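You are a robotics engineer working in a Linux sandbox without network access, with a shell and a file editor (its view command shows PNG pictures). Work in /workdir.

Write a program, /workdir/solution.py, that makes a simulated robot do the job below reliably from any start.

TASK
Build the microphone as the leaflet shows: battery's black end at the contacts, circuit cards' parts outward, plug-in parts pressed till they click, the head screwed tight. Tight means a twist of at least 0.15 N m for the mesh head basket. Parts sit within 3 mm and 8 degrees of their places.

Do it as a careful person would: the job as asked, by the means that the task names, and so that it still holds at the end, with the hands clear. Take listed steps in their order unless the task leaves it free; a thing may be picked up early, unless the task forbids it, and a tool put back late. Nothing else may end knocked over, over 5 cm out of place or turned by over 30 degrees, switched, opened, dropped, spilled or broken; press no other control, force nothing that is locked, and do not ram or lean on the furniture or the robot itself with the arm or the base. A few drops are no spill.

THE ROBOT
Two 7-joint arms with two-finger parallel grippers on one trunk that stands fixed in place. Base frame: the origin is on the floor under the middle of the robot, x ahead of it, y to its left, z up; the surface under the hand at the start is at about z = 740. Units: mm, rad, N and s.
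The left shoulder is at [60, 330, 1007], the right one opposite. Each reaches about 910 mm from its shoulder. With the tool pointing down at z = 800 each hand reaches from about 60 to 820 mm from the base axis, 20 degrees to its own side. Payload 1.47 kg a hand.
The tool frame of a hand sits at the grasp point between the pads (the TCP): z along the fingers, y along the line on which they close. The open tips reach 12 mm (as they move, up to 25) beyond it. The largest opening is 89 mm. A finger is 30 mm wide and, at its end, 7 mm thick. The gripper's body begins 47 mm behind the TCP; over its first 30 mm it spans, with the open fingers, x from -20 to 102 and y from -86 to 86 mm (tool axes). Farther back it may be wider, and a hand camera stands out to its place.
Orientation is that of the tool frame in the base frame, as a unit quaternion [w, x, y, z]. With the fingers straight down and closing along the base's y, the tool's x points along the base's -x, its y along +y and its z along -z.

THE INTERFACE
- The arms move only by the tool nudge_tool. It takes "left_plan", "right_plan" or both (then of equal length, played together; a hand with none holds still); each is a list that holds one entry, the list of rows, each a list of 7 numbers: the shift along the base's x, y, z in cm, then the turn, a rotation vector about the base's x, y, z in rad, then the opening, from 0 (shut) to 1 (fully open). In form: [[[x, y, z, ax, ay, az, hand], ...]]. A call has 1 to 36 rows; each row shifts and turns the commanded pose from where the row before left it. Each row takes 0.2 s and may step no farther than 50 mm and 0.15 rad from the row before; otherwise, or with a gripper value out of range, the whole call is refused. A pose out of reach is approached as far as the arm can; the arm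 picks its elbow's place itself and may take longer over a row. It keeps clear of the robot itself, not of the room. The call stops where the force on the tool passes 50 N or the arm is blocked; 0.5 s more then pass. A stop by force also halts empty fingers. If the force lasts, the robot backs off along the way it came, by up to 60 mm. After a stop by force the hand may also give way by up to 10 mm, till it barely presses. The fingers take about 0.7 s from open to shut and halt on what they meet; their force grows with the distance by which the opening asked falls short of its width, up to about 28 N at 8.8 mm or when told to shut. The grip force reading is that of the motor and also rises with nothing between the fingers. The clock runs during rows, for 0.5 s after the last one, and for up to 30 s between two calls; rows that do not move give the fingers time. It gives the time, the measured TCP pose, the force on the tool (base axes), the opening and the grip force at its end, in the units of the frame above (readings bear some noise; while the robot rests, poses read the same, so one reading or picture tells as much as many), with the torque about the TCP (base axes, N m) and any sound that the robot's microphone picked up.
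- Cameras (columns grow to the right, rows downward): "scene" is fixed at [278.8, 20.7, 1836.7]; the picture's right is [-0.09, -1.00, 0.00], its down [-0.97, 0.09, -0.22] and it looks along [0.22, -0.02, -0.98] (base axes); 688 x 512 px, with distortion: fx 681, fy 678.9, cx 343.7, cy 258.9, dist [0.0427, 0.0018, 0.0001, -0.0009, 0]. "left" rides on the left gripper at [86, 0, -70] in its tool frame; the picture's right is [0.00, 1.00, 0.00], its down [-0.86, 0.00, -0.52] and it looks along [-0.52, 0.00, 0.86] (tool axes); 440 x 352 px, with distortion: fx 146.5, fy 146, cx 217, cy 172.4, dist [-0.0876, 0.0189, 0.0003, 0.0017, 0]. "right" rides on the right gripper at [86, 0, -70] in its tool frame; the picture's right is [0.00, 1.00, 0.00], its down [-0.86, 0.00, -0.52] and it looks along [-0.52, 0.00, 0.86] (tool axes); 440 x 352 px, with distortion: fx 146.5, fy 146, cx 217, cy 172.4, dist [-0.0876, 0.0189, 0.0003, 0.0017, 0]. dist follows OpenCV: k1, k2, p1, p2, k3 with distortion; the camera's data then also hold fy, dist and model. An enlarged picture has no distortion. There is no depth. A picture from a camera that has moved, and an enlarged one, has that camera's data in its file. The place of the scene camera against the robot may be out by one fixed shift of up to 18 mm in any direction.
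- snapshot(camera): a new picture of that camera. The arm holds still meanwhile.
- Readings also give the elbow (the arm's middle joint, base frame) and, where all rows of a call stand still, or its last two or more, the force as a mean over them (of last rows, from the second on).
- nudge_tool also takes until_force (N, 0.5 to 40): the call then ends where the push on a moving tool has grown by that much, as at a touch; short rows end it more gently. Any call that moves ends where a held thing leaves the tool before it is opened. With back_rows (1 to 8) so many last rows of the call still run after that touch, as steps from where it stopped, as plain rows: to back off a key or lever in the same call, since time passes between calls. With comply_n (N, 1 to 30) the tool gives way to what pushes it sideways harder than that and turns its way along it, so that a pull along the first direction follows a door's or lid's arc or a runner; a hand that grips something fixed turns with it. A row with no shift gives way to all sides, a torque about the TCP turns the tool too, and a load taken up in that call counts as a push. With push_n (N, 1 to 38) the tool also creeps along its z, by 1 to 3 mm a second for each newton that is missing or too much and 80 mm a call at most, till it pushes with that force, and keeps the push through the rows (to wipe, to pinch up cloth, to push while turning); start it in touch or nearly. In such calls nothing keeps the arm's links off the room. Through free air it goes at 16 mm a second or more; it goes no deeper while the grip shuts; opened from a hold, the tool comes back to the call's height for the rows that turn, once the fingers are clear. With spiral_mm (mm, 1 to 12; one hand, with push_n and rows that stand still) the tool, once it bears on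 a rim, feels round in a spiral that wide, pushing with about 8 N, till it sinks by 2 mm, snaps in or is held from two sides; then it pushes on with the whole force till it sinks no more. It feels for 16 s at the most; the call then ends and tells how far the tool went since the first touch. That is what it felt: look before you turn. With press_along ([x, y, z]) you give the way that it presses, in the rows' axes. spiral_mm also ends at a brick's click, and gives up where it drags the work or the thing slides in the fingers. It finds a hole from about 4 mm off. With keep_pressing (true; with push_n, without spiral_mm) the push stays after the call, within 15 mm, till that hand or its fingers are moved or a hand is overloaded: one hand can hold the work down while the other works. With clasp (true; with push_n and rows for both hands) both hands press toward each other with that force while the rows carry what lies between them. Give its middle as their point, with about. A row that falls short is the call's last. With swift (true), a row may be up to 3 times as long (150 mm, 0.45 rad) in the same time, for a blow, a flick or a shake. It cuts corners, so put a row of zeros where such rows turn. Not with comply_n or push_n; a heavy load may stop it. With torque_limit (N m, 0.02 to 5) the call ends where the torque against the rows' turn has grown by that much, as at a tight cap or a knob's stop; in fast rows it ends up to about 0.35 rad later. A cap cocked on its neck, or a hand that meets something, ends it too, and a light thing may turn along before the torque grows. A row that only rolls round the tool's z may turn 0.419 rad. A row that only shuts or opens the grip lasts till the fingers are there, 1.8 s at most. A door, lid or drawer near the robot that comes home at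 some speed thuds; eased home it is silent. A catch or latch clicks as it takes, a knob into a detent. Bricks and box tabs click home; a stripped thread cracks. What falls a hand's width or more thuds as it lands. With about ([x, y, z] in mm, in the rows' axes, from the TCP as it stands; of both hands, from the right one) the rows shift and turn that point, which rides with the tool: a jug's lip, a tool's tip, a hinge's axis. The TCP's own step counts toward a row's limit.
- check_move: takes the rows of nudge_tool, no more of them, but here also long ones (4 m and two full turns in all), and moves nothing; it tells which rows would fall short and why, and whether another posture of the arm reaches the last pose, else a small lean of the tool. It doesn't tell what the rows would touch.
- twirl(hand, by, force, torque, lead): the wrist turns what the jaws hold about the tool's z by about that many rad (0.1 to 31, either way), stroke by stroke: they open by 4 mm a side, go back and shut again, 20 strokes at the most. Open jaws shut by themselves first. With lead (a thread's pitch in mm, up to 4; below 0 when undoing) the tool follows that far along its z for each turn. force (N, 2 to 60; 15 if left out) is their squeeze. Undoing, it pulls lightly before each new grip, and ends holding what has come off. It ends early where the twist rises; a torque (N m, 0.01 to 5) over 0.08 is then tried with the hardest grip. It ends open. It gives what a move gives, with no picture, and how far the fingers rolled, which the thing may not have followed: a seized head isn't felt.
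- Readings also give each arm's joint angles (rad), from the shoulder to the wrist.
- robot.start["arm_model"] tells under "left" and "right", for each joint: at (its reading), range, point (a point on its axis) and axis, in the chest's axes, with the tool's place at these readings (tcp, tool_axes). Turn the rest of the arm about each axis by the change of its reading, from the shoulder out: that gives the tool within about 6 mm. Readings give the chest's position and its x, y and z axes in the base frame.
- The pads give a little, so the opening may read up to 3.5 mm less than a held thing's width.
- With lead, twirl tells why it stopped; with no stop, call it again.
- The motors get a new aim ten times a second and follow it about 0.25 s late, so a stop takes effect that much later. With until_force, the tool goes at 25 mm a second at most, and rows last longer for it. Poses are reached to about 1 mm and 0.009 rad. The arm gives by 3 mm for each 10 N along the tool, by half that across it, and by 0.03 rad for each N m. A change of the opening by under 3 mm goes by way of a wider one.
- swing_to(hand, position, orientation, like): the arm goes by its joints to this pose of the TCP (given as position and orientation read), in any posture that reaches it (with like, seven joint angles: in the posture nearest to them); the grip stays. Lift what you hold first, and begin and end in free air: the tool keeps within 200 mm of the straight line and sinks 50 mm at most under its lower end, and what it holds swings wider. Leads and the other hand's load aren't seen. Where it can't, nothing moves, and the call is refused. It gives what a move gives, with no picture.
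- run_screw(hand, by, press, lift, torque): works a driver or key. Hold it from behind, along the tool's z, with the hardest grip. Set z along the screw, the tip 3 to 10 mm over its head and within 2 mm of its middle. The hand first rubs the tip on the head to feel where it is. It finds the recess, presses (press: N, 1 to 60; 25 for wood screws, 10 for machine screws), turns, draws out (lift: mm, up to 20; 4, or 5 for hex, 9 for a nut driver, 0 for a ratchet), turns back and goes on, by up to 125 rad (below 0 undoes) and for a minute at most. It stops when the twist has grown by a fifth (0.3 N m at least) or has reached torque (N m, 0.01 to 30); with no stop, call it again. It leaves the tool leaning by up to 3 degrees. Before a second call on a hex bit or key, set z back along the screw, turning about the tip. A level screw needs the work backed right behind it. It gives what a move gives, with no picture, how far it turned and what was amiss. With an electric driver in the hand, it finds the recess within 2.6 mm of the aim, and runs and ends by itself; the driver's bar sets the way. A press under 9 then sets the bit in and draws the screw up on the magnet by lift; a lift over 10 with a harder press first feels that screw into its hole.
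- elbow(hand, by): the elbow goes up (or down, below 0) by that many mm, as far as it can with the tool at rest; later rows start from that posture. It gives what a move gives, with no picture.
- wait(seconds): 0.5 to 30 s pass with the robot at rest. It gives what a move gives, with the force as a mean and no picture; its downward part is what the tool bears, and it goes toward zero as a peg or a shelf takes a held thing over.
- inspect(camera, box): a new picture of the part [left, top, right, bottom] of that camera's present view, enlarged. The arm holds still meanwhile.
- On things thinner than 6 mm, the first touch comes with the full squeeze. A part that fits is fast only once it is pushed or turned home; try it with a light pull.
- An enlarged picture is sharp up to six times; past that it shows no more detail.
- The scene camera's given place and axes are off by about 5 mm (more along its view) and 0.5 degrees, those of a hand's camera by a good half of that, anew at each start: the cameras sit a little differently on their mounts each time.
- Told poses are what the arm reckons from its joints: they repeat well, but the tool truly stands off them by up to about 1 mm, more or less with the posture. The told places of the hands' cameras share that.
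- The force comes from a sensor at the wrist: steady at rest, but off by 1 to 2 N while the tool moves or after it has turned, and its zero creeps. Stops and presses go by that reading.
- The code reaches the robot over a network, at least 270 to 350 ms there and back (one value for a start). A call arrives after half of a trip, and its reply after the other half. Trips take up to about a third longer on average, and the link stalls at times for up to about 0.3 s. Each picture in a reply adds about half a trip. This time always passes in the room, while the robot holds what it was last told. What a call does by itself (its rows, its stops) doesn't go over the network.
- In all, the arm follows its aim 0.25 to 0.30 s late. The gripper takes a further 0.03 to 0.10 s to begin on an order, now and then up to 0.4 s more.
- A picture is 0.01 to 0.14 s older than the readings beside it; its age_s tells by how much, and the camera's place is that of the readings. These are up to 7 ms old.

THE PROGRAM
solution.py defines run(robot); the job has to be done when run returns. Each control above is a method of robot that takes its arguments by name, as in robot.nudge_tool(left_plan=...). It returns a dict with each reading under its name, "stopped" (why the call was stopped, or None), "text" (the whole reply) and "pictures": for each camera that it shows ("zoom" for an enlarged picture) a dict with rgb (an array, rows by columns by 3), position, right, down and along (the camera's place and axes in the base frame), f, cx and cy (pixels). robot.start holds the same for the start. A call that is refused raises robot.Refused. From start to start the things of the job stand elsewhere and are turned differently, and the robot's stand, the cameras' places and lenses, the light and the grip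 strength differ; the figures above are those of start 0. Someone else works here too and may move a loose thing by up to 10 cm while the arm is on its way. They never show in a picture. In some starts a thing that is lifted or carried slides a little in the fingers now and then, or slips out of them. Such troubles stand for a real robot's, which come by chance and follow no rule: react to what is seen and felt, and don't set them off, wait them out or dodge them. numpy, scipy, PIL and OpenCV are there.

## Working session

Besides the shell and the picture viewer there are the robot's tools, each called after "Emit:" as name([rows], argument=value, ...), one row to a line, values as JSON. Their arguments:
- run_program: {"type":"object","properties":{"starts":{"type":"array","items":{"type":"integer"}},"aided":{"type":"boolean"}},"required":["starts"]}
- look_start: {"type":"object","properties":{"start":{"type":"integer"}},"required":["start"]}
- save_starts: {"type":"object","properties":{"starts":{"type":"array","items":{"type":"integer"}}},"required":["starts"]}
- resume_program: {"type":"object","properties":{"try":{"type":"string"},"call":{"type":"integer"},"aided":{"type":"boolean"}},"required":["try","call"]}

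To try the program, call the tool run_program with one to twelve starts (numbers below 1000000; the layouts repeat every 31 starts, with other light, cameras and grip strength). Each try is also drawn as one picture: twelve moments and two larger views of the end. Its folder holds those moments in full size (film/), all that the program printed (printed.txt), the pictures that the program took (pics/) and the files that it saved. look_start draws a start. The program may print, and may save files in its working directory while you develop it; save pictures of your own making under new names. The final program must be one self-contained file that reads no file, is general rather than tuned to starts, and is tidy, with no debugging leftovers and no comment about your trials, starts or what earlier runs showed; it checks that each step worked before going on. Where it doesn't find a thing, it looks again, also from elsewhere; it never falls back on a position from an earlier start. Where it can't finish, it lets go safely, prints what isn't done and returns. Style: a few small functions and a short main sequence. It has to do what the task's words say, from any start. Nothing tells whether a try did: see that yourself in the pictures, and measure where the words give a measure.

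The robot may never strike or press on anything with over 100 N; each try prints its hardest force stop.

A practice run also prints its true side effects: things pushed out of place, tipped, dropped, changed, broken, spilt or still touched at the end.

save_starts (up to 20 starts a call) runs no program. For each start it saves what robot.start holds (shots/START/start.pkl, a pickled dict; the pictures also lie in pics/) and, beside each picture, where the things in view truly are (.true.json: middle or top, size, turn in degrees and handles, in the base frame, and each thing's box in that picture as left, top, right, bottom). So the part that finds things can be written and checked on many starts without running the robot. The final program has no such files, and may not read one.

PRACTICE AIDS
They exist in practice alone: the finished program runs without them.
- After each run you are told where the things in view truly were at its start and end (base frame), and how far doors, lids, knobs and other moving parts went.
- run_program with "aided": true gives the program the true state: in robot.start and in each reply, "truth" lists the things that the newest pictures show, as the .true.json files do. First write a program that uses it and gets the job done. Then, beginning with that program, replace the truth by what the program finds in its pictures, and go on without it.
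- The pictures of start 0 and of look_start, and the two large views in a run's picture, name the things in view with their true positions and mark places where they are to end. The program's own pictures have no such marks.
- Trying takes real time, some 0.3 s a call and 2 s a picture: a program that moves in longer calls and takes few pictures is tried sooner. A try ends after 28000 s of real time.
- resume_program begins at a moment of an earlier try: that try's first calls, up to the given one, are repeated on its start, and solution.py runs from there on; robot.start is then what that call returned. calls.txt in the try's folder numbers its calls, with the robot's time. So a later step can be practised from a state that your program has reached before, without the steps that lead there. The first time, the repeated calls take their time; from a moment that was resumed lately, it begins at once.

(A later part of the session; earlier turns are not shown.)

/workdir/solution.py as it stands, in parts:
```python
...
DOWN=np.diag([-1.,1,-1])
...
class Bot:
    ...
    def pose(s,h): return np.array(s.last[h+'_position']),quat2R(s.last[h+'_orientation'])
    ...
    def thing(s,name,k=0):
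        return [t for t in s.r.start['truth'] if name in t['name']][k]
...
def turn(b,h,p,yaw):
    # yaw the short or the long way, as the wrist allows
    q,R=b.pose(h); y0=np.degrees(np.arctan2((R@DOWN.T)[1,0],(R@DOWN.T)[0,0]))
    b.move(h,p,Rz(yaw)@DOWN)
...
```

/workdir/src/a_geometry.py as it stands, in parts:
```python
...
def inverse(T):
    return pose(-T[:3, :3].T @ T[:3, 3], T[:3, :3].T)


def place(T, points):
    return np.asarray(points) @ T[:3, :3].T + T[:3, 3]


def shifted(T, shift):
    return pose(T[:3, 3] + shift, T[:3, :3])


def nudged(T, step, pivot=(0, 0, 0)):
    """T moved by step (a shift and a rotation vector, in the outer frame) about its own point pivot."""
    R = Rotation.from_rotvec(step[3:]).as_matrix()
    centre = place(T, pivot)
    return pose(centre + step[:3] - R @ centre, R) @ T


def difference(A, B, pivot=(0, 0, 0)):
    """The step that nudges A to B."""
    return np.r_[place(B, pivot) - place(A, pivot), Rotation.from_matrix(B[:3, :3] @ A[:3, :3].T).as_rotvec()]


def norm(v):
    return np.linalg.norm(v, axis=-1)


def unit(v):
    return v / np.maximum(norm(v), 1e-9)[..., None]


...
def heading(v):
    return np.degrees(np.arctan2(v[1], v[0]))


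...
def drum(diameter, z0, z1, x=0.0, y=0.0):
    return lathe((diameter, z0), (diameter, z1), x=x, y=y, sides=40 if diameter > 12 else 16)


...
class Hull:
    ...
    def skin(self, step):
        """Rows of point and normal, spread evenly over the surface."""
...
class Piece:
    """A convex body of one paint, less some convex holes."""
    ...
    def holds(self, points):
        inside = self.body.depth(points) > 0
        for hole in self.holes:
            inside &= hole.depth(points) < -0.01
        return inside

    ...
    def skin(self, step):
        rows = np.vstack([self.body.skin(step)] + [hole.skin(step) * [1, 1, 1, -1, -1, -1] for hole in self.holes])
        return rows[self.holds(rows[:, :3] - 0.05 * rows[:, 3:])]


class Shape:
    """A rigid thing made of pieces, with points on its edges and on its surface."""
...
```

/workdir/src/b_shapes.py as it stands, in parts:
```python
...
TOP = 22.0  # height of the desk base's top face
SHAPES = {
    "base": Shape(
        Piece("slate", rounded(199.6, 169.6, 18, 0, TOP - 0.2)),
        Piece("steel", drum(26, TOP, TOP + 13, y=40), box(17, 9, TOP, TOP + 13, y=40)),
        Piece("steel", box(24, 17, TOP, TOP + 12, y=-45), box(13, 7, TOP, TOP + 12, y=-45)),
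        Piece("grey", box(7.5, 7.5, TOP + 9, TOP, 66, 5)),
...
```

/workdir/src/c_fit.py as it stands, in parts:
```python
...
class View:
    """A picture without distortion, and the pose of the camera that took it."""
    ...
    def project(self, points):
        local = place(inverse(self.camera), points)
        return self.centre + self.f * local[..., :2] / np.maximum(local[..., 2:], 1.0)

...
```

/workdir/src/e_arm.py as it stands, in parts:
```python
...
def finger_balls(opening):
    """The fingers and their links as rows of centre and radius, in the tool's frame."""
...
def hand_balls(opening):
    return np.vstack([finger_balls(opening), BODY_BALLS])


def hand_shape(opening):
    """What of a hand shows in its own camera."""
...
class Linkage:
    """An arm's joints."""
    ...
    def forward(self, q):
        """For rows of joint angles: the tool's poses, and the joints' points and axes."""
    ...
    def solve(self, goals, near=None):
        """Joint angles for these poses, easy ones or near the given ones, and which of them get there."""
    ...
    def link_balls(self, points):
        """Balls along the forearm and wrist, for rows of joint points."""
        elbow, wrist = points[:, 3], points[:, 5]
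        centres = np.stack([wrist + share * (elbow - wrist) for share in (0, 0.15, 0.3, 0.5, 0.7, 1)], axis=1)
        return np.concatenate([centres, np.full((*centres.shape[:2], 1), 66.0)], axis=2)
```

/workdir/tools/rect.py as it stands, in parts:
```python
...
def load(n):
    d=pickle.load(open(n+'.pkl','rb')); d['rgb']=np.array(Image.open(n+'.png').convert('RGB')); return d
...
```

View /workdir/view/a.png

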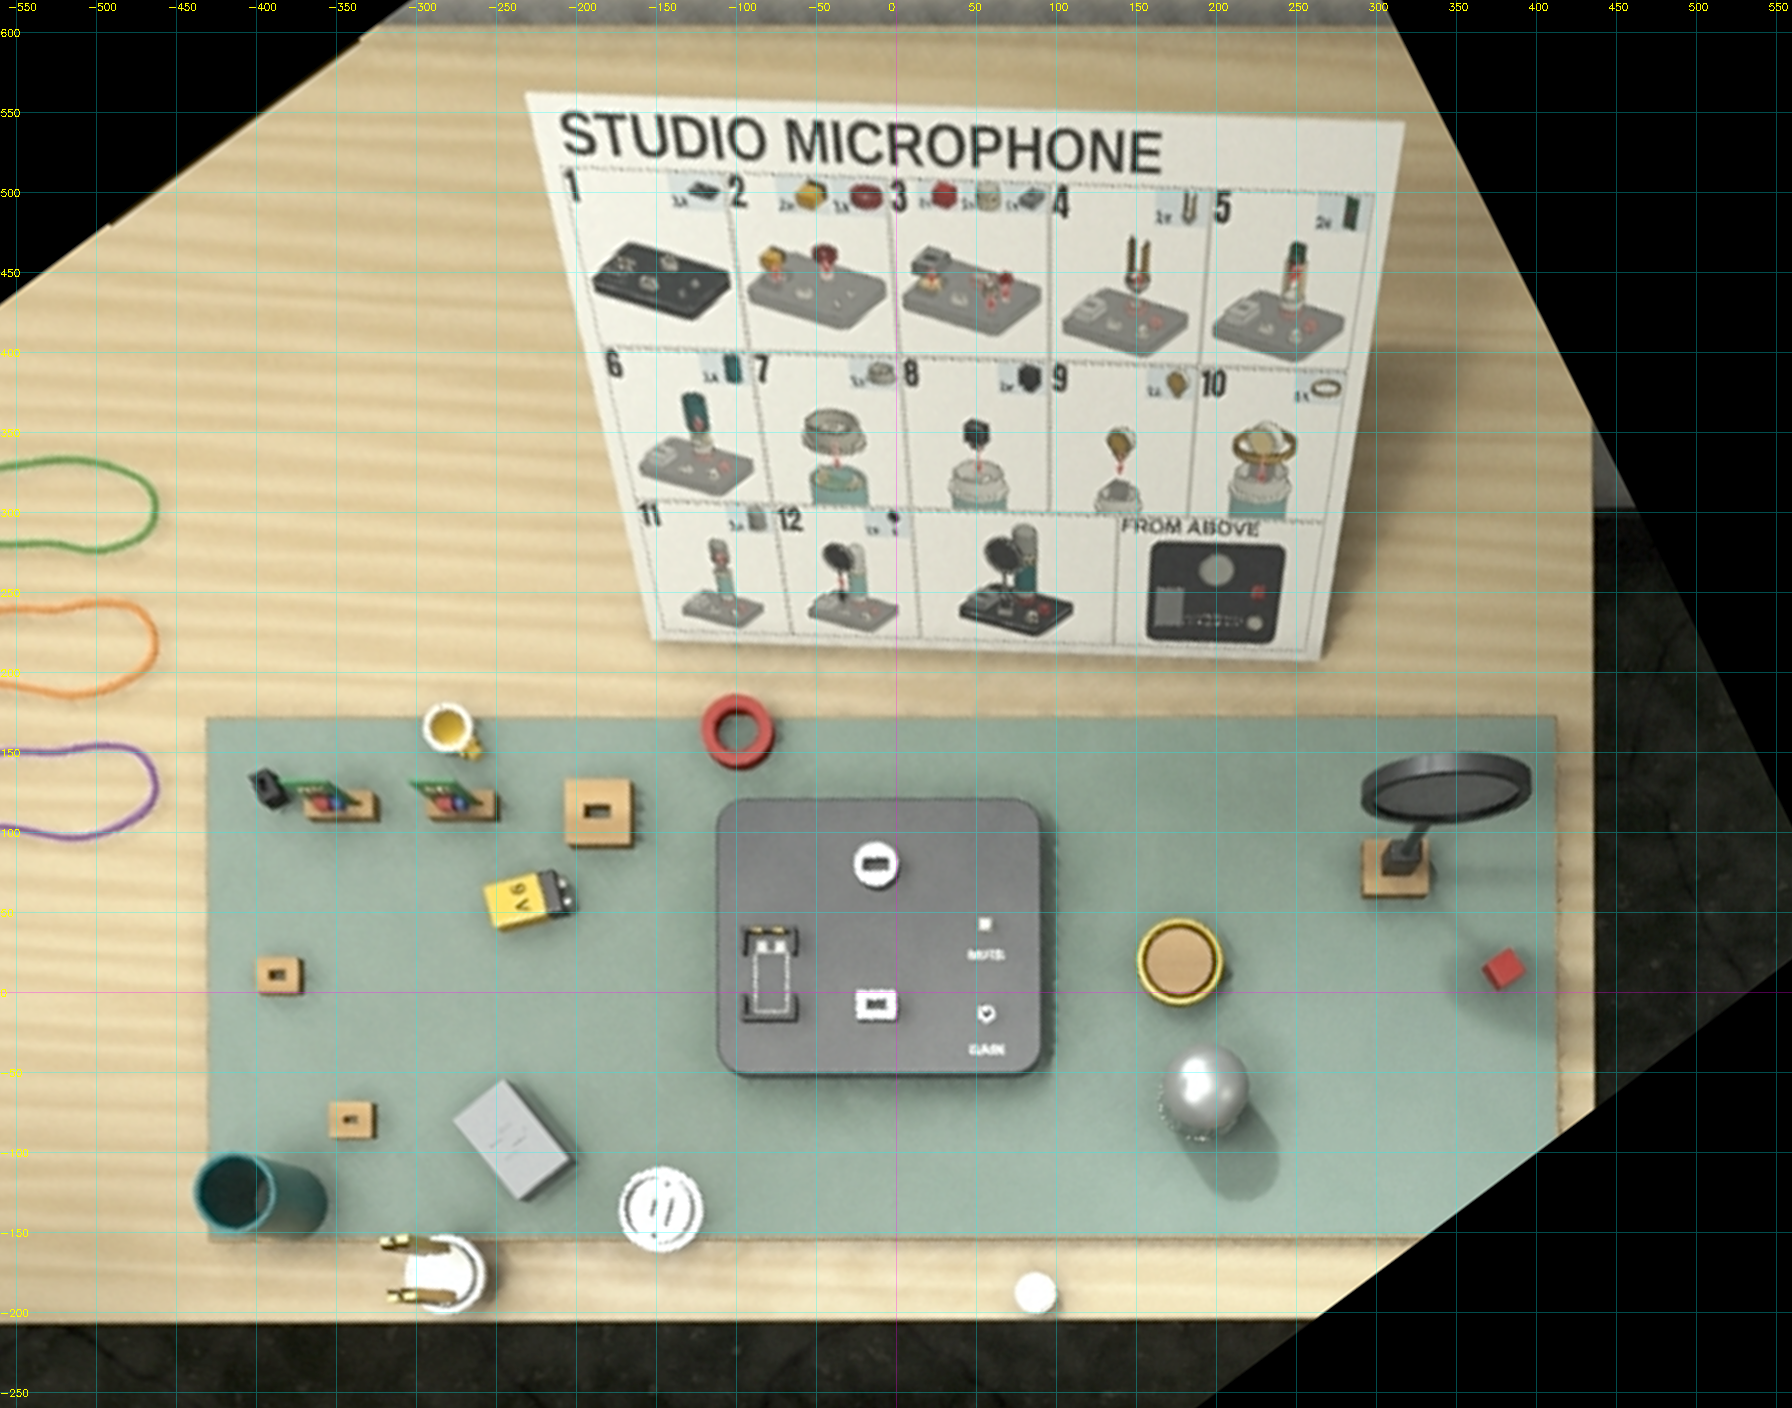

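```bash
cd /workdir; cat >> src/b_shapes.py <<'E'
MAT = np.array([842.0, 324.0, 9.0])
SHAPES["mat"] = Shape(Piece("mat", box(*MAT[:2], -1, 0)))
SHAPES["holders"] = Shape(
    *[Piece("wood", box(44, 18, 0, 12, x, 100), box(29, 3, 0, 12, x, 100)) for x in (-260, -335)],
    Piece("wood", box(42, 42, 0, 13, -175, 100), box(17, 9, 0, 13, -175, 100)),
    Piece("wood", box(28, 23, 0, 9, -375, 0), box(11, 7, 0, 9, -375, 0)),
    Piece("wood", box(28, 22, 0, 7, -330, -90), box(9, 5, 0, 7, -330, -90)),
    Piece("wood", drum(50, 0, 12, 185, 5)), Piece("wood", drum(41, 12, 19, 185, 5)),
    Piece("wood", box(42, 36, 0, 12, 320, 65), box(13, 7, 0, 12, 320, 65)))
SHAPES["leaflet"] = Shape(Piece("paper", place(turn(X, -20), box(420, 3, 0, 297))))


E
cat > src/f_hand.py <<'E'
class Setback(Exception):
    """A step did not work out."""


class Thing:
    def __init__(self, kind, T=None):
        self.kind, self.shape, self.pose = kind, SHAPES[kind], T


class Space:
    """The room that the things leave free."""

    def __init__(self, things, mat):
        self.mat = mat
        self.tree = cKDTree(np.vstack([place(thing.pose, thing.shape.skin[:, :3]) for thing in things]))

    def floor(self, points, radius=0.0):
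        local = np.abs(place(inverse(self.mat), points))
        on_mat = (local[..., 0] < MAT[0] / 2 + radius) & (local[..., 1] < MAT[1] / 2 + radius)
        return self.mat[2, 3] - np.where(on_mat, 0, MAT[2])

    def above(self, spheres):
        """The least gap between each set of balls and the mat or table."""
        centres, radii = spheres[..., :3], spheres[..., 3]
        return (centres[..., 2] - radii - self.floor(centres, radii + 1)).min(axis=-1)

    def beside(self, spheres, enough=25.0):
        """The least gap between each set of balls and the things, up to enough."""
        centres, radii = spheres[..., :3], spheres[..., 3]
        gaps = np.empty(radii.shape)
        for group in (radii < 10, radii >= 10):
            if group.any():
                reach = radii[group].max() + enough
                gaps[group] = self.tree.query(centres[group], distance_upper_bound=reach)[0] - radii[group]
        return np.minimum(gaps.min(axis=-1), enough)

    def gap(self, spheres, enough=25.0):
        return np.minimum(self.above(spheres), self.beside(spheres, enough))


def carried(poses, spheres):
    """The balls, given in the tool's frame, at each of the tool's poses."""
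    poses = np.asarray(poses)
    centres = np.einsum("nij,kj->nki", poses[:, :3, :3], spheres[:, :3]) + poses[:, None, :3, 3]
    return np.concatenate([centres, np.broadcast_to(spheres[:, 3:], (*centres.shape[:2], 1))], axis=2)


def between(A, B, step):
    """Poses on the straight way from A to B, at most step mm and 0.1 rad apart."""
    change = difference(A, B)
    count = int(np.ceil(max(norm(change[:3]) / step, norm(change[3:]) / 0.1, 1e-6)))
    return [nudged(A, change * k / count) for k in range(1, count + 1)]


def zoom(robot, camera, middle, half, size):
    """The enlarged picture of a square round a pixel, and its camera's pose."""
    half = np.minimum(half, np.array(size) / 2)
    middle = np.clip(middle, half, size - half)
    picture = robot.inspect(camera=camera, box=[int(round(v)) for v in (*(middle - half), *(middle + half))])["pictures"]["zoom"]
    return picture, camera_pose(picture)


def camera_pose(picture):
    axes = np.c_[picture["right"], picture["down"], picture["along"]]
    return pose(picture["position"], Rotation.from_matrix(axes).as_matrix())


class Hand:
    """One arm with its gripper and camera."""

    def __init__(self, robot, name):
        self.robot, self.name = robot, name
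        self.side = 1 if name == "left" else -1
        self.arm = Linkage(robot.start["arm_model"][name], np.array(robot.start["chest position"]))
        self.lens = robot.start["pictures"][name]
        self.mount = CAMERA
        self.load = self.grasp = None
        self.asked = WIDE
        self.note(robot.start)
        self.aim = self.pose

    def note(self, reply):
        w, *xyz = reply[self.name + "_orientation"]
        self.pose = pose(reply[self.name + "_position"], Rotation.from_quat([*xyz, w]).as_matrix())
        self.joints = np.array(reply[self.name + "_joint angles"])
        self.opening = reply[self.name + "_opening"]
        self.force = np.array(reply[self.name + "_wrist_force"])
        self.reply = reply
        if self.load:
            self.load.pose = self.pose @ self.grasp
        return reply

    def call(self, control, **arguments):
        """Any control that moves this hand to a pose of its own choosing."""
        reply = self.note(getattr(self.robot, control)(hand=self.name, **arguments))
        self.aim = self.pose
        return reply

    def glide(self, poses, **options):
        """Moves through these poses; tells whether the last one was reached without a stop."""
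        for first in range(0, len(poses), 36):
            chunk, rows = poses[first:first + 36], []
            for A, B in zip([self.aim, *chunk], chunk):
                change = difference(A, B)
                rows.append([*map(float, change[:3] / 10), *map(float, change[3:]), float(self.asked / WIDE)])
            reply = self.note(self.robot.nudge_tool(**{self.name + "_plan": [rows]}, **options))
            miss = difference(self.pose, chunk[-1])
            if reply["stopped"] or norm(miss[:3]) > 5 or norm(miss[3:]) > 0.05:
                self.aim = self.pose
                return False
            self.aim = chunk[-1]
        return True

    def line(self, goal, step=25.0, **options):
        return self.glide(between(self.aim, goal, step), **options)

    def grip(self, opening):
        self.asked = float(np.clip(opening, 0, WIDE))
        self.glide([self.aim])

    def balls(self):
        """The hand with what it holds."""
        if not self.load:
            return np.vstack([hand_balls(self.opening), finger_balls(self.asked)])
        points = place(self.grasp, self.load.shape.skin[::5, :3])
        return np.vstack([hand_balls(self.opening), np.c_[points, np.zeros(len(points))]])

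    def route(self, space, goal):
        """A free way in joint space to the posture goal, as rows of joint angles; None if there is none."""
        spheres, arm = self.balls(), self.arm

        def gaps(q):
            poses, points, _ = arm.forward(q)
            near_self = norm(poses[:, :2, 3] - arm.shoulder[:2]) - 150
            return np.minimum(near_self, space.gap(np.concatenate([carried(poses, spheres), arm.link_balls(points)], axis=1)))

        def raised(q, lift):
            T = arm.forward(q[None])[0][0]
            inward = unit((arm.shoulder - T[:3, 3]) * [1, 1, 0])
            options, ok = arm.solve([shifted(T, lift * (Z + share * inward)) for share in (0, 0.3, 0.6, 1)], q)
            return options[ok.argmax()]

        ends = np.array([self.joints, goal])
        end_gaps, end_places = gaps(ends), arm.forward(ends)[0][:, :3, 3]
        lifts = [(0, 0), (0, 50), (50, 0), (50, 50), (110, 40), (40, 110), (110, 110), (180, 60), (60, 180), (180, 180),
                 (250, 120), (120, 250), (260, 260)]
        for detour, (first, last) in itertools.product((False, True), lifts):
            stops = [ends[0], raised(ends[0], first), raised(ends[1], last), ends[1]]
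            if detour:
                stops.insert(2, np.r_[(stops[1][0] + stops[2][0]) / 2, -0.4, 0, 2.0, 0, 1.5, (stops[1][6] + stops[2][6]) / 2])
            way = np.vstack([np.linspace(a, b, int(np.abs((b - a) / [1, 1, 1, 1, 2, 2, 3]).max() / 0.02) + 2)
                             for a, b in zip(stops, stops[1:])])
            from_ends = norm(arm.forward(way)[0][:, None, :3, 3] - end_places)
            needed = np.minimum(18, (np.minimum(end_gaps, 18) - 3 + 0.15 * from_ends).min(axis=1))
            if np.all(gaps(way[::4]) >= needed[::4]) and np.all(gaps(way) >= needed):
                return way
        return None

    def travel(self, space, goal, joints=None):
        """Goes round the things to the pose goal."""
        near, ok = self.arm.solve([goal], self.joints)
        if joints is None:
            easy, reached = self.arm.solve([goal])
            joints = easy[0] if reached[0] or not ok[0] else near[0]
        way = self.route(space, joints)
        if way is None:
            raise Setback("no free way for the %s hand" % self.name)
        poses = self.arm.forward(way)[0]
        start, end = difference(poses[0], self.aim), difference(poses[-1], goal)
        poses = [nudged(T, start + share * (end - start)) for T, share in zip(poses, np.linspace(0, 1, len(way)))]
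        speed = 0.75 if self.load else 1.0
        cost = [max(norm(change[:3]) / 42, norm(change[3:]) / 0.13, np.abs(b - a).max() / 0.16) / speed
                for change, a, b in zip(map(difference, poses, poses[1:]), way, way[1:])]
        spent = np.r_[0, np.cumsum(cost)]
        marks = np.interp(np.linspace(0, spent[-1], int(spent[-1]) + 2)[1:], spent, np.arange(len(way)))
        rows = [nudged(poses[k], (mark - k) * difference(poses[k], poses[k + 1]))
                for mark, k in zip(marks, np.minimum(marks.astype(int), len(way) - 2))]
        if not self.glide(rows):
            if self.reply["stopped"]:
                raise Setback("the %s hand was stopped on its way: %s" % (self.name, self.reply["stopped"]))
            self.swing(goal, joints)

    def swing(self, goal, joints):
        x, y, z, w = Rotation.from_matrix(goal[:3, :3]).as_quat()
        try:
            self.call("swing_to", position=goal[:3, 3].tolist(), orientation=[w, x, y, z], like=joints.tolist())
        except self.robot.Refused as refusal:
            raise Setback("the %s hand does not get there: %s" % (self.name, refusal))

    def view(self, point, radius):
        """An enlarged view of a ball round point."""
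        local = place(inverse(self.pose @ self.mount), point)
        flat, lens = local[:2] / max(local[2], 1.0), self.lens
        bend = 1 + lens["dist"][0] * min(flat @ flat, 2) + lens["dist"][1] * min(flat @ flat, 2) ** 2
        half = max(29.0, lens["f"] * radius / max(local[2], 1.0) * (1 + 0.4 * flat @ flat))
        middle = np.array([lens["cx"], lens["cy"]]) + lens["f"] * flat * bend
        picture, told = zoom(self.robot, self.name, middle, half * np.array([1.25, 1]), lens["rgb"].shape[1::-1])
        self.pose = pose(self.pose[:3, 3], told[:3, :3] @ CAMERA[:3, :3].T)
        view = View(picture["rgb"], self.pose @ self.mount, picture["f"], (picture["cx"], picture["cy"]),
                    [(hand_shape(self.opening), self.pose)])
        view.tool = self.pose
        return view


def scene_view(robot, corners):
    """The part of the scene camera's picture that shows these points, pieced together from enlarged ones."""
    lens = robot.start["pictures"]["scene"]
    size, factor = np.array(lens["rgb"].shape[1::-1]), 3
    plain = View(lens["rgb"], camera_pose(lens), lens["f"], (lens["cx"], lens["cy"]))
    uv = np.clip(plain.project(corners), 0, size - 1)
    low, high = uv.min(axis=0), uv.max(axis=0)
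    centre = (plain.centre - low) * factor
    canvas = np.zeros((*((high - low) * factor).astype(int)[::-1], 3), np.uint8)
    tile = size / factor
    counts = np.ceil((high - low) / (0.92 * tile)).astype(int)
    for cell in itertools.product(*map(range, counts)):
        middle = low + (np.array(cell) + 0.5) * (high - low) / counts
        if np.any(np.all(np.abs(uv - middle) < (high - low) / counts / 2 + 1, axis=1)):
            picture, _ = zoom(robot, "scene", middle, tile / 2, size)
            k = factor * lens["f"] / picture["f"]
            warp = np.c_[k * np.eye(2), centre - k * np.array([picture["cx"], picture["cy"]])]
            cv2.warpAffine(picture["rgb"], warp, canvas.shape[1::-1], canvas, borderMode=cv2.BORDER_TRANSPARENT)
    return View(canvas, plain.camera, factor * lens["f"], centre)


E
cat > dev/rec.py <<'E'
# ---- development only
import pickle, time, os, traceback
from PIL import Image
np.set_printoptions(precision=2,suppress=True,linewidth=200)
LOG=open('log.txt','w'); T0=time.time(); CALLS=[0]; TRUTH={}; SIMT=[0]
def log(*a): print(f'[{CALLS[0]} {SIMT[0]:.0f}s {time.time()-T0:.0f}r]',*a,file=LOG,flush=True)
def shortpose(T):
    z=T[:3,2]; return f"({T[0,3]:.1f},{T[1,3]:.1f},{T[2,3]:.1f}) yaw {heading(T[:3,0]):.1f} z({z[0]:.3f},{z[1]:.3f},{z[2]:.2f})"
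class Rec:
    def __init__(s,r): s.r=r; s.start=r.start; s.Refused=r.Refused; s.take(r.start)
    def take(s,r):
        SIMT[0]=r.get('t',SIMT[0])
        seen={}
        for t in r.get('truth') or []: seen.setdefault(t['name'],[]).append(t)
        TRUTH.update(seen)
    def __getattr__(s,n):
        f=getattr(s.r,n)
        def g(**k):
            r=f(**k); CALLS[0]+=1; s.take(r)
            extra={a:b for a,b in r.items() if not a.startswith(('left_','right_','chest','left j','right j')) and a not in('text','t','pictures','truth','taken') and b and n not in('inspect',)}
            if extra: log('   ',n,{a:b for a,b in k.items() if 'plan' not in a and a not in('like','position','orientation')},extra)
            return r
        return g
def dumpview(v,name,**more):
    cv2.imwrite(name+'.jpg',v.rgb[...,::-1],[1,96,cv2.IMWRITE_JPEG_SAMPLING_FACTOR,cv2.IMWRITE_JPEG_SAMPLING_FACTOR_444])
    pickle.dump(dict(camera=v.camera,f=v.f,centre=v.centre,tool=getattr(v,'tool',None),truth=dict(TRUTH),**more),open(name+'.pkl','wb'))
KINDS={'microphone desk base':'base','rubber damping ring':'rubber ring','preamp circuit card':'card','microphone body tube':'tube','brass trim ring':'brass ring','nine volt battery':'battery','microphone frame':'frame','capsule deck':'deck','capsule saddle':'saddle','microphone capsule':'capsule','mesh head basket':'basket','battery cover':'battery cover','gain knob':'gain knob','mute button cap':'mute cap','pop filter':'pop filter'}
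def truepose(t):
    s=SHAPES[KINDS[t['name']]]; c=s.centre.copy()
    T=pose(t['centre'])@turn(Z,t['yaw'])
    if t['tilt']>45: T=T@turn(X,90)
    return T@pose(-c)
def trueworld(truth):
    th=[Thing(KINDS[t['name']],truepose(t)) for t in truth if t['name'] in KINDS]
    p=[t for t in th if t.kind=='pop filter'][0]; b=[t for t in th if t.kind=='brass ring'][0]; c=[t for t in th if t.kind=='card']
    far=max(c,key=lambda t:t.pose[1,3]); yaw=heading(p.pose[:3,3]-far.pose[:3,3])-heading(np.array([655,-35,0]))
    M=turn(Z,yaw); M[:3,3]=b.pose[:3,3]-place(M,[185,5,0]); M[2,3]=749
    th+=[Thing('holders',M),Thing('leaflet',M@pose((50,200,-9)))]
    return th,M
E
cat > dev/collect.py <<'E'
def run(robot):
    robot=Rec(robot); hands=[Hand(robot,n) for n in('left','right')]
    things,M=trueworld(robot.start['truth']); sp=Space(things,M)
    for h in hands: h.line(pose((250,480*h.side,1130))@DOWN,45)
    grid=np.array([(x,y,750) for x in range(250,1001,25) for y in range(-650,651,25)])
    v=scene_view(robot,grid); dumpview(v,'scene')
    base=[t for t in things if t.kind=='base'][0]
    for h in hands:
        c=place(base.pose,[0,0,TOP]); out=heading(c-h.arm.shoulder); k=0
        for yaw,lean,el,dist in [(90,0,60,230),(90,0,90,230),(180,0,60,230),(180,20,85,230),(180,30,110,230),(270,0,60,230),(270,0,90,230),(225,15,50,200),(135,15,50,200)]:
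            yaw=out+yaw*h.side; ax=turn(Z,out)[:3,1]
            R=turn(ax,-lean)@turn(Z,yaw)@DOWN
            eye=c+dist*(np.cos(np.radians(el))*(turn(Z,yaw)@DOWN)[:3,0]+np.sin(np.radians(el))*Z)
            G=shifted(R,eye-place(R,CAMERA[:3,3])); q,ok=h.arm.solve([G])
            if not ok[0]: log('unreach',h.name,yaw,lean,el); continue
            h.travel(sp,G,q[0]); log(h.name,difference(G,h.pose)[:3],h.joints-q[0])
            dumpview(h.view(c,125),f'{h.name}{k}',opening=h.opening)
            if DETAIL and h.name=='left':
                for j,f in enumerate([(0,40),(0,-45),(66,-20),(-66,-25)]): dumpview(h.view(place(base.pose,[*f,TOP+6]),36),f'detail{k}_{j}',opening=h.opening)
            k+=1
        dumpview(h.view(c,1000),f'wide_{h.name}',opening=h.opening)
        if DETAIL and h.name=='left':
            A=h.aim
            for ax in range(3):
                out=[]
                for s in list(np.arange(1,11)*.25)+list(2.5-np.arange(1,11)*.25):
                    h.line(shifted(A,s*np.eye(3)[ax])); out.append(np.r_[s,h.pose[:3,3]-A[:3,3]])
                log(np.array(out).T)
        h.travel(sp,pose((250,480*h.side,1130))@DOWN)
E
cat > build.sh <<'E'
#!/bin/bash
# build.sh FILE... : sources, the recorder and the given development files make solution.py
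cd /workdir; cat src/*.py > solution.py
if [ $# -gt 0 ]; then cat dev/rec.py "$@" >> solution.py; fi
python3 -m py_compile solution.py
E
chmod +x build.sh; ./build.sh dev/collect.py; echo "DETAIL=True" >> solution.py
```

```text
(no output)
```

Emit:
run_program(starts=[4], aided=true)

```text
start 4: the program ran to its end; ended at 181 s after 152 calls; force stops 0; side effects: none; picture: runs/007_start4/film.png
truly, at the start (base frame, mm): microphone desk base middle [550.0, -60.0, 768.0], turned -90.0 degrees; rubber damping ring middle [681.0, 29.0, 756.0], turned -124.0 degrees; preamp circuit card middle [631.0, 200.0, 780.0], turned -90.0 degrees; preamp circuit card middle [631.0, 275.0, 780.0], turned -90.0 degrees; microphone body tube middle [389.0, 312.0, 785.0], turned -124.0 degrees; brass trim ring middle [535.0, -245.0, 765.0], turned -90.0 degrees; nine volt battery middle [576.0, 158.0, 758.0], turned -166.0 degrees; microphone frame middle [343.0, 207.0, 796.0], turned -172.0 degrees; capsule deck middle [384.0, 79.0, 758.0], turned -15.0 degrees; capsule saddle middle [643.0, 316.0, 761.0], turned 25.0 degrees; microphone capsule middle [680.0, 205.0, 754.0], turned 137.0 degrees; mesh head basket middle [452.0, -258.0, 785.0], turned -107.0 degrees; battery cover middle [426.0, 167.0, 760.0], turned 129.0 degrees; gain knob middle [331.0, -155.0, 749.0], turned 116.0 degrees; mute button cap middle [532.0, -448.0, 756.0], turned 123.0 degrees; pop filter middle [595.0, -380.0, 850.0], turned -90.0 degrees
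truly, at the end (base frame, mm): microphone desk base middle [550.0, -60.0, 768.0], turned -90.0 degrees; rubber damping ring middle [681.0, 29.0, 756.0], turned -124.0 degrees; preamp circuit card middle [631.0, 200.0, 780.0], turned -90.0 degrees; preamp circuit card middle [631.0, 275.0, 780.0], turned -90.0 degrees; microphone body tube middle [389.0, 312.0, 785.0], turned -124.0 degrees; brass trim ring middle [535.0, -245.0, 765.0], turned -90.0 degrees; nine volt battery middle [576.0, 158.0, 758.0], turned -166.0 degrees; microphone frame middle [343.0, 207.0, 796.0], turned -172.0 degrees; capsule deck middle [384.0, 79.0, 758.0], turned -15.0 degrees; capsule saddle middle [643.0, 316.0, 761.0], turned 25.0 degrees; microphone capsule middle [680.0, 205.0, 754.0], turned 137.0 degrees; mesh head basket middle [452.0, -258.0, 785.0], turned -107.0 degrees; battery cover middle [426.0, 167.0, 760.0], turned 129.0 degrees; gain knob middle [331.0, -155.0, 749.0], turned 116.0 degrees; mute button cap middle [532.0, -448.0, 756.0], turned 123.0 degrees; pop filter middle [595.0, -380.0, 850.0], turned -90.0 degrees
```

```bash
cd /workdir; R=$(ls -d runs/* | tail -1); echo $R; cat $R/log.txt
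```

```text
runs/007_start4
[17 18s 18r] left [ 1.44 -0.97  2.21] [ 0.25  0.03 -0.34 -0.01  0.22  0.02 -0.12]
[23 23s 22r] left [-0.18 -1.94  0.2 ] [ 0.27  0.03 -0.39 -0.01  0.24  0.02 -0.13]
[29 30s 27r] left [ 0.67 -0.86  0.11] [ 0.37  0.09 -0.61 -0.02  0.44  0.06 -0.22]
[35 36s 31r] left [ 1.66 -0.05 -0.26] [ 0.7   0.09 -0.74 -0.02  0.42  0.05 -0.29]
[41 41s 36r] left [ 0.47 -0.08 -0.81] [ 0.87  0.02 -0.84 -0.01  0.21  0.01 -0.16]
[47 48s 41r] left [ 0.76 -0.03  0.11] [ 0.6   0.2  -0.91 -0.03  0.63  0.13 -0.34]
[53 53s 46r] left [0.88 0.04 0.1 ] [ 0.57  0.2  -0.91 -0.04  0.62  0.13 -0.32]
[59 59s 50r] left [ 0.01 -1.61  0.28] [ 0.54  0.14 -0.7  -0.04  0.68  0.13 -0.39]
[65 65s 55r] left [ 1.02 -0.94  0.48] [ 0.34  0.05 -0.42 -0.02  0.41  0.04 -0.25]
[91 90s 68r] [[ 0.25  0.5   0.75  1.    1.25  1.5   1.75  2.    2.25  2.5   2.25  2.    1.75  1.5   1.25  1.    0.75  0.5   0.25  0.  ]
 [ 0.72  0.72  0.72  0.72  0.72  1.92  2.12  2.22  2.22  2.22  2.22  2.22  2.22  2.22  2.22  0.72  0.82  0.82  0.82  0.82]
 [-1.24 -1.24 -1.24 -1.24 -1.24 -0.44 -1.24 -1.24 -1.24 -1.24 -1.24 -1.24 -1.24 -1.24 -1.24 -1.14 -1.04 -1.04 -1.14 -1.14]
 [ 0.28  0.28  0.28  0.28  0.28  0.48  0.18  0.38  0.28  0.28  0.28  0.28  0.28  0.28  0.28  0.38  0.18  0.28  0.28  0.28]]
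[111 112s 78r] [[ 0.25  0.5   0.75  1.    1.25  1.5   1.75  2.    2.25  2.5   2.25  2.    1.75  1.5   1.25  1.    0.75  0.5   0.25  0.  ]
 [ 0.82  0.72  0.22  0.32  0.32  0.32  0.32  0.22  0.62  0.62  0.62  0.62  0.42  0.42  0.42  0.42  0.42  0.42  0.42  1.02]
 [-1.14 -1.14 -0.14 -0.24 -0.24 -0.24 -0.14 -0.24  1.26  1.16  1.16  1.16 -0.34 -0.14 -0.14 -0.14 -0.14 -0.14 -0.14 -0.84]
 [ 0.28  0.28  0.28  0.38  0.38  0.38  0.38  0.38  0.08  0.18  0.18  0.18  0.68  0.48  0.48  0.48  0.48  0.48  0.48  0.58]]
[131 134s 87r] [[ 0.25  0.5   0.75  1.    1.25  1.5   1.75  2.    2.25  2.5   2.25  2.    1.75  1.5   1.25  1.    0.75  0.5   0.25  0.  ]
 [ 1.02  1.02  1.02  0.92  0.92  0.92  0.92  0.92  1.02  1.02  1.02  1.02  0.92  0.92  0.92  0.92  0.92  0.12  0.22  0.22]
 [-0.84 -0.84 -0.84 -1.04 -1.04 -1.04 -1.04 -1.04 -0.94 -0.94 -0.94 -0.94 -0.94 -0.94 -0.94 -0.94 -0.94 -1.64 -1.54 -1.54]
 [ 0.58  0.58  0.58  1.58  1.48  1.58  1.58  1.48  2.58  2.58  2.58  2.58  1.48  1.58  1.58  1.58  1.58  0.48  0.48  0.48]]
[133 146s 93r] right [-0.2  -0.02 -0.59] [ 0.4   0.04 -0.46 -0.    0.2   0.01 -0.13]
[135 149s 95r] right [ 0.4 -0.1  0. ] [ 0.45  0.05 -0.53 -0.01  0.22  0.02 -0.15]
[137 153s 98r] right [ 1.08  0.8  -0.09] [ 0.56  0.11 -0.71 -0.02  0.4   0.06 -0.24]
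[139 156s 100r] right [0.32 0.06 0.24] [ 0.9   0.04 -0.9  -0.01  0.16  0.01 -0.12]
[141 158s 102r] right [1.03 0.5  0.29] [ 0.53 -0.02 -0.64 -0.04 -0.6   0.03  0.45]
[143 162s 104r] right [ 1.   -0.18  0.31] [ 0.48  0.06 -0.55 -0.01  0.25  0.03 -0.16]
[145 165s 106r] right [ 1.1 -0.1  0.7] [ 0.42  0.04 -0.5  -0.01  0.2   0.02 -0.13]
[147 168s 108r] right [ 0.83 -0.47 -0.42] [ 0.29  0.03 -0.31 -0.01  0.26  0.02 -0.18]
[149 172s 110r] right [1.34 0.47 0.78] [ 0.02  0.   -0.02 -0.01  0.01  0.   -0.  ]
```

```bash
cd /workdir && ls -la . src dev tools runs && wc -l src/* dev/* tools/* && cat build.sh
```

```text
.:
total 92
drwxr-xr-x 11 agent agent  4096 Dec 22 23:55 .
drwxr-xr-x 22 root  root   4096 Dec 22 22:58 ..
drwxr-xr-x  2 agent agent  4096 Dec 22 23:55 __pycache__
-rwxr-xr-x  1 agent agent   239 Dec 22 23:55 build.sh
drwxr-xr-x  2 agent agent  4096 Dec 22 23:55 dev
drwxr-xr-x  2 agent agent  4096 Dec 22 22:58 pics
drwxr-xr-x  9 agent agent  4096 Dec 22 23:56 runs
drwxr-xr-x 22 agent agent  4096 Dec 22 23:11 shots
-rw-r--r--  1 agent agent 42242 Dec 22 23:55 solution.py
drwxr-xr-x  2 agent agent  4096 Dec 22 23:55 src
drwxr-xr-x  3 agent agent  4096 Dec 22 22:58 start0
drwxr-xr-x  2 agent agent  4096 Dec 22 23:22 tools
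drwxr-xr-x  2 agent agent  4096 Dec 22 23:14 view

dev:
total 36
drwxr-xr-x  2 agent agent 4096 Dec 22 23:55 .
drwxr-xr-x 11 agent agent 4096 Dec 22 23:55 ..
-rw-r--r--  1 agent agent 1831 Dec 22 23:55 collect.py
-rw-r--r--  1 agent agent 1586 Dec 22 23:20 grip.py
-rw-r--r--  1 agent agent 4232 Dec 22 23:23 lib0.py
-rw-r--r--  1 agent agent 2604 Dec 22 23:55 rec.py
-rw-r--r--  1 agent agent 3116 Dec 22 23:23 studio.py
-rw-r--r--  1 agent agent 1389 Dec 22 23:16 tour.py

runs:
total 44
drwxr-xr-x  9 agent agent  4096 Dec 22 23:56 .
drwxr-xr-x 11 agent agent  4096 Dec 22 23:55 ..
drwxr-xr-x  3 agent agent  4096 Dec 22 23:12 002_start1
drwxr-xr-x  4 agent agent  4096 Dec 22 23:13 003_start1
drwxr-xr-x  4 agent agent  4096 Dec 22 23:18 004_start0
drwxr-xr-x  4 agent agent  4096 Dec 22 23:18 004_start4
drwxr-xr-x  4 agent agent  4096 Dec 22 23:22 005_start4
drwxr-xr-x  4 agent agent 12288 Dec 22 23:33 006_start4
drwxr-xr-x  4 agent agent  4096 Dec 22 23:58 007_start4

src:
total 56
drwxr-xr-x  2 agent agent  4096 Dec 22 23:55 .
drwxr-xr-x 11 agent agent  4096 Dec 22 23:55 ..
-rw-r--r--  1 agent agent  8590 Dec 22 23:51 a_geometry.py
-rw-r--r--  1 agent agent  4214 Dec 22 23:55 b_shapes.py
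-rw-r--r--  1 agent agent  8184 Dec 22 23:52 c_fit.py
-rw-r--r--  1 agent agent  5666 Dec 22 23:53 e_arm.py
-rw-r--r--  1 agent agent 11141 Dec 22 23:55 f_hand.py

tools:
total 20
drwxr-xr-x  2 agent agent 4096 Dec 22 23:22 .
drwxr-xr-x 11 agent agent 4096 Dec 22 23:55 ..
-rw-r--r--  1 agent agent  898 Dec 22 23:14 lay.py
-rw-r--r--  1 agent agent  684 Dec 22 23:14 mont.py
-rw-r--r--  1 agent agent 1860 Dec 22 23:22 rect.py
  220 src/a_geometry.py
   79 src/b_shapes.py
  151 src/c_fit.py
  112 src/e_arm.py
  225 src/f_hand.py
   29 dev/collect.py
   30 dev/grip.py
   80 dev/lib0.py
   39 dev/rec.py
   48 dev/studio.py
   26 dev/tour.py
   19 tools/lay.py
   15 tools/mont.py
   31 tools/rect.py
 1104 total
#!/bin/bash
# build.sh FILE... : sources, the recorder and the given development files make solution.py
cd /workdir; cat src/*.py > solution.py
if [ $# -gt 0 ]; then cat dev/rec.py "$@" >> solution.py; fi
python3 -m py_compile solution.py
```

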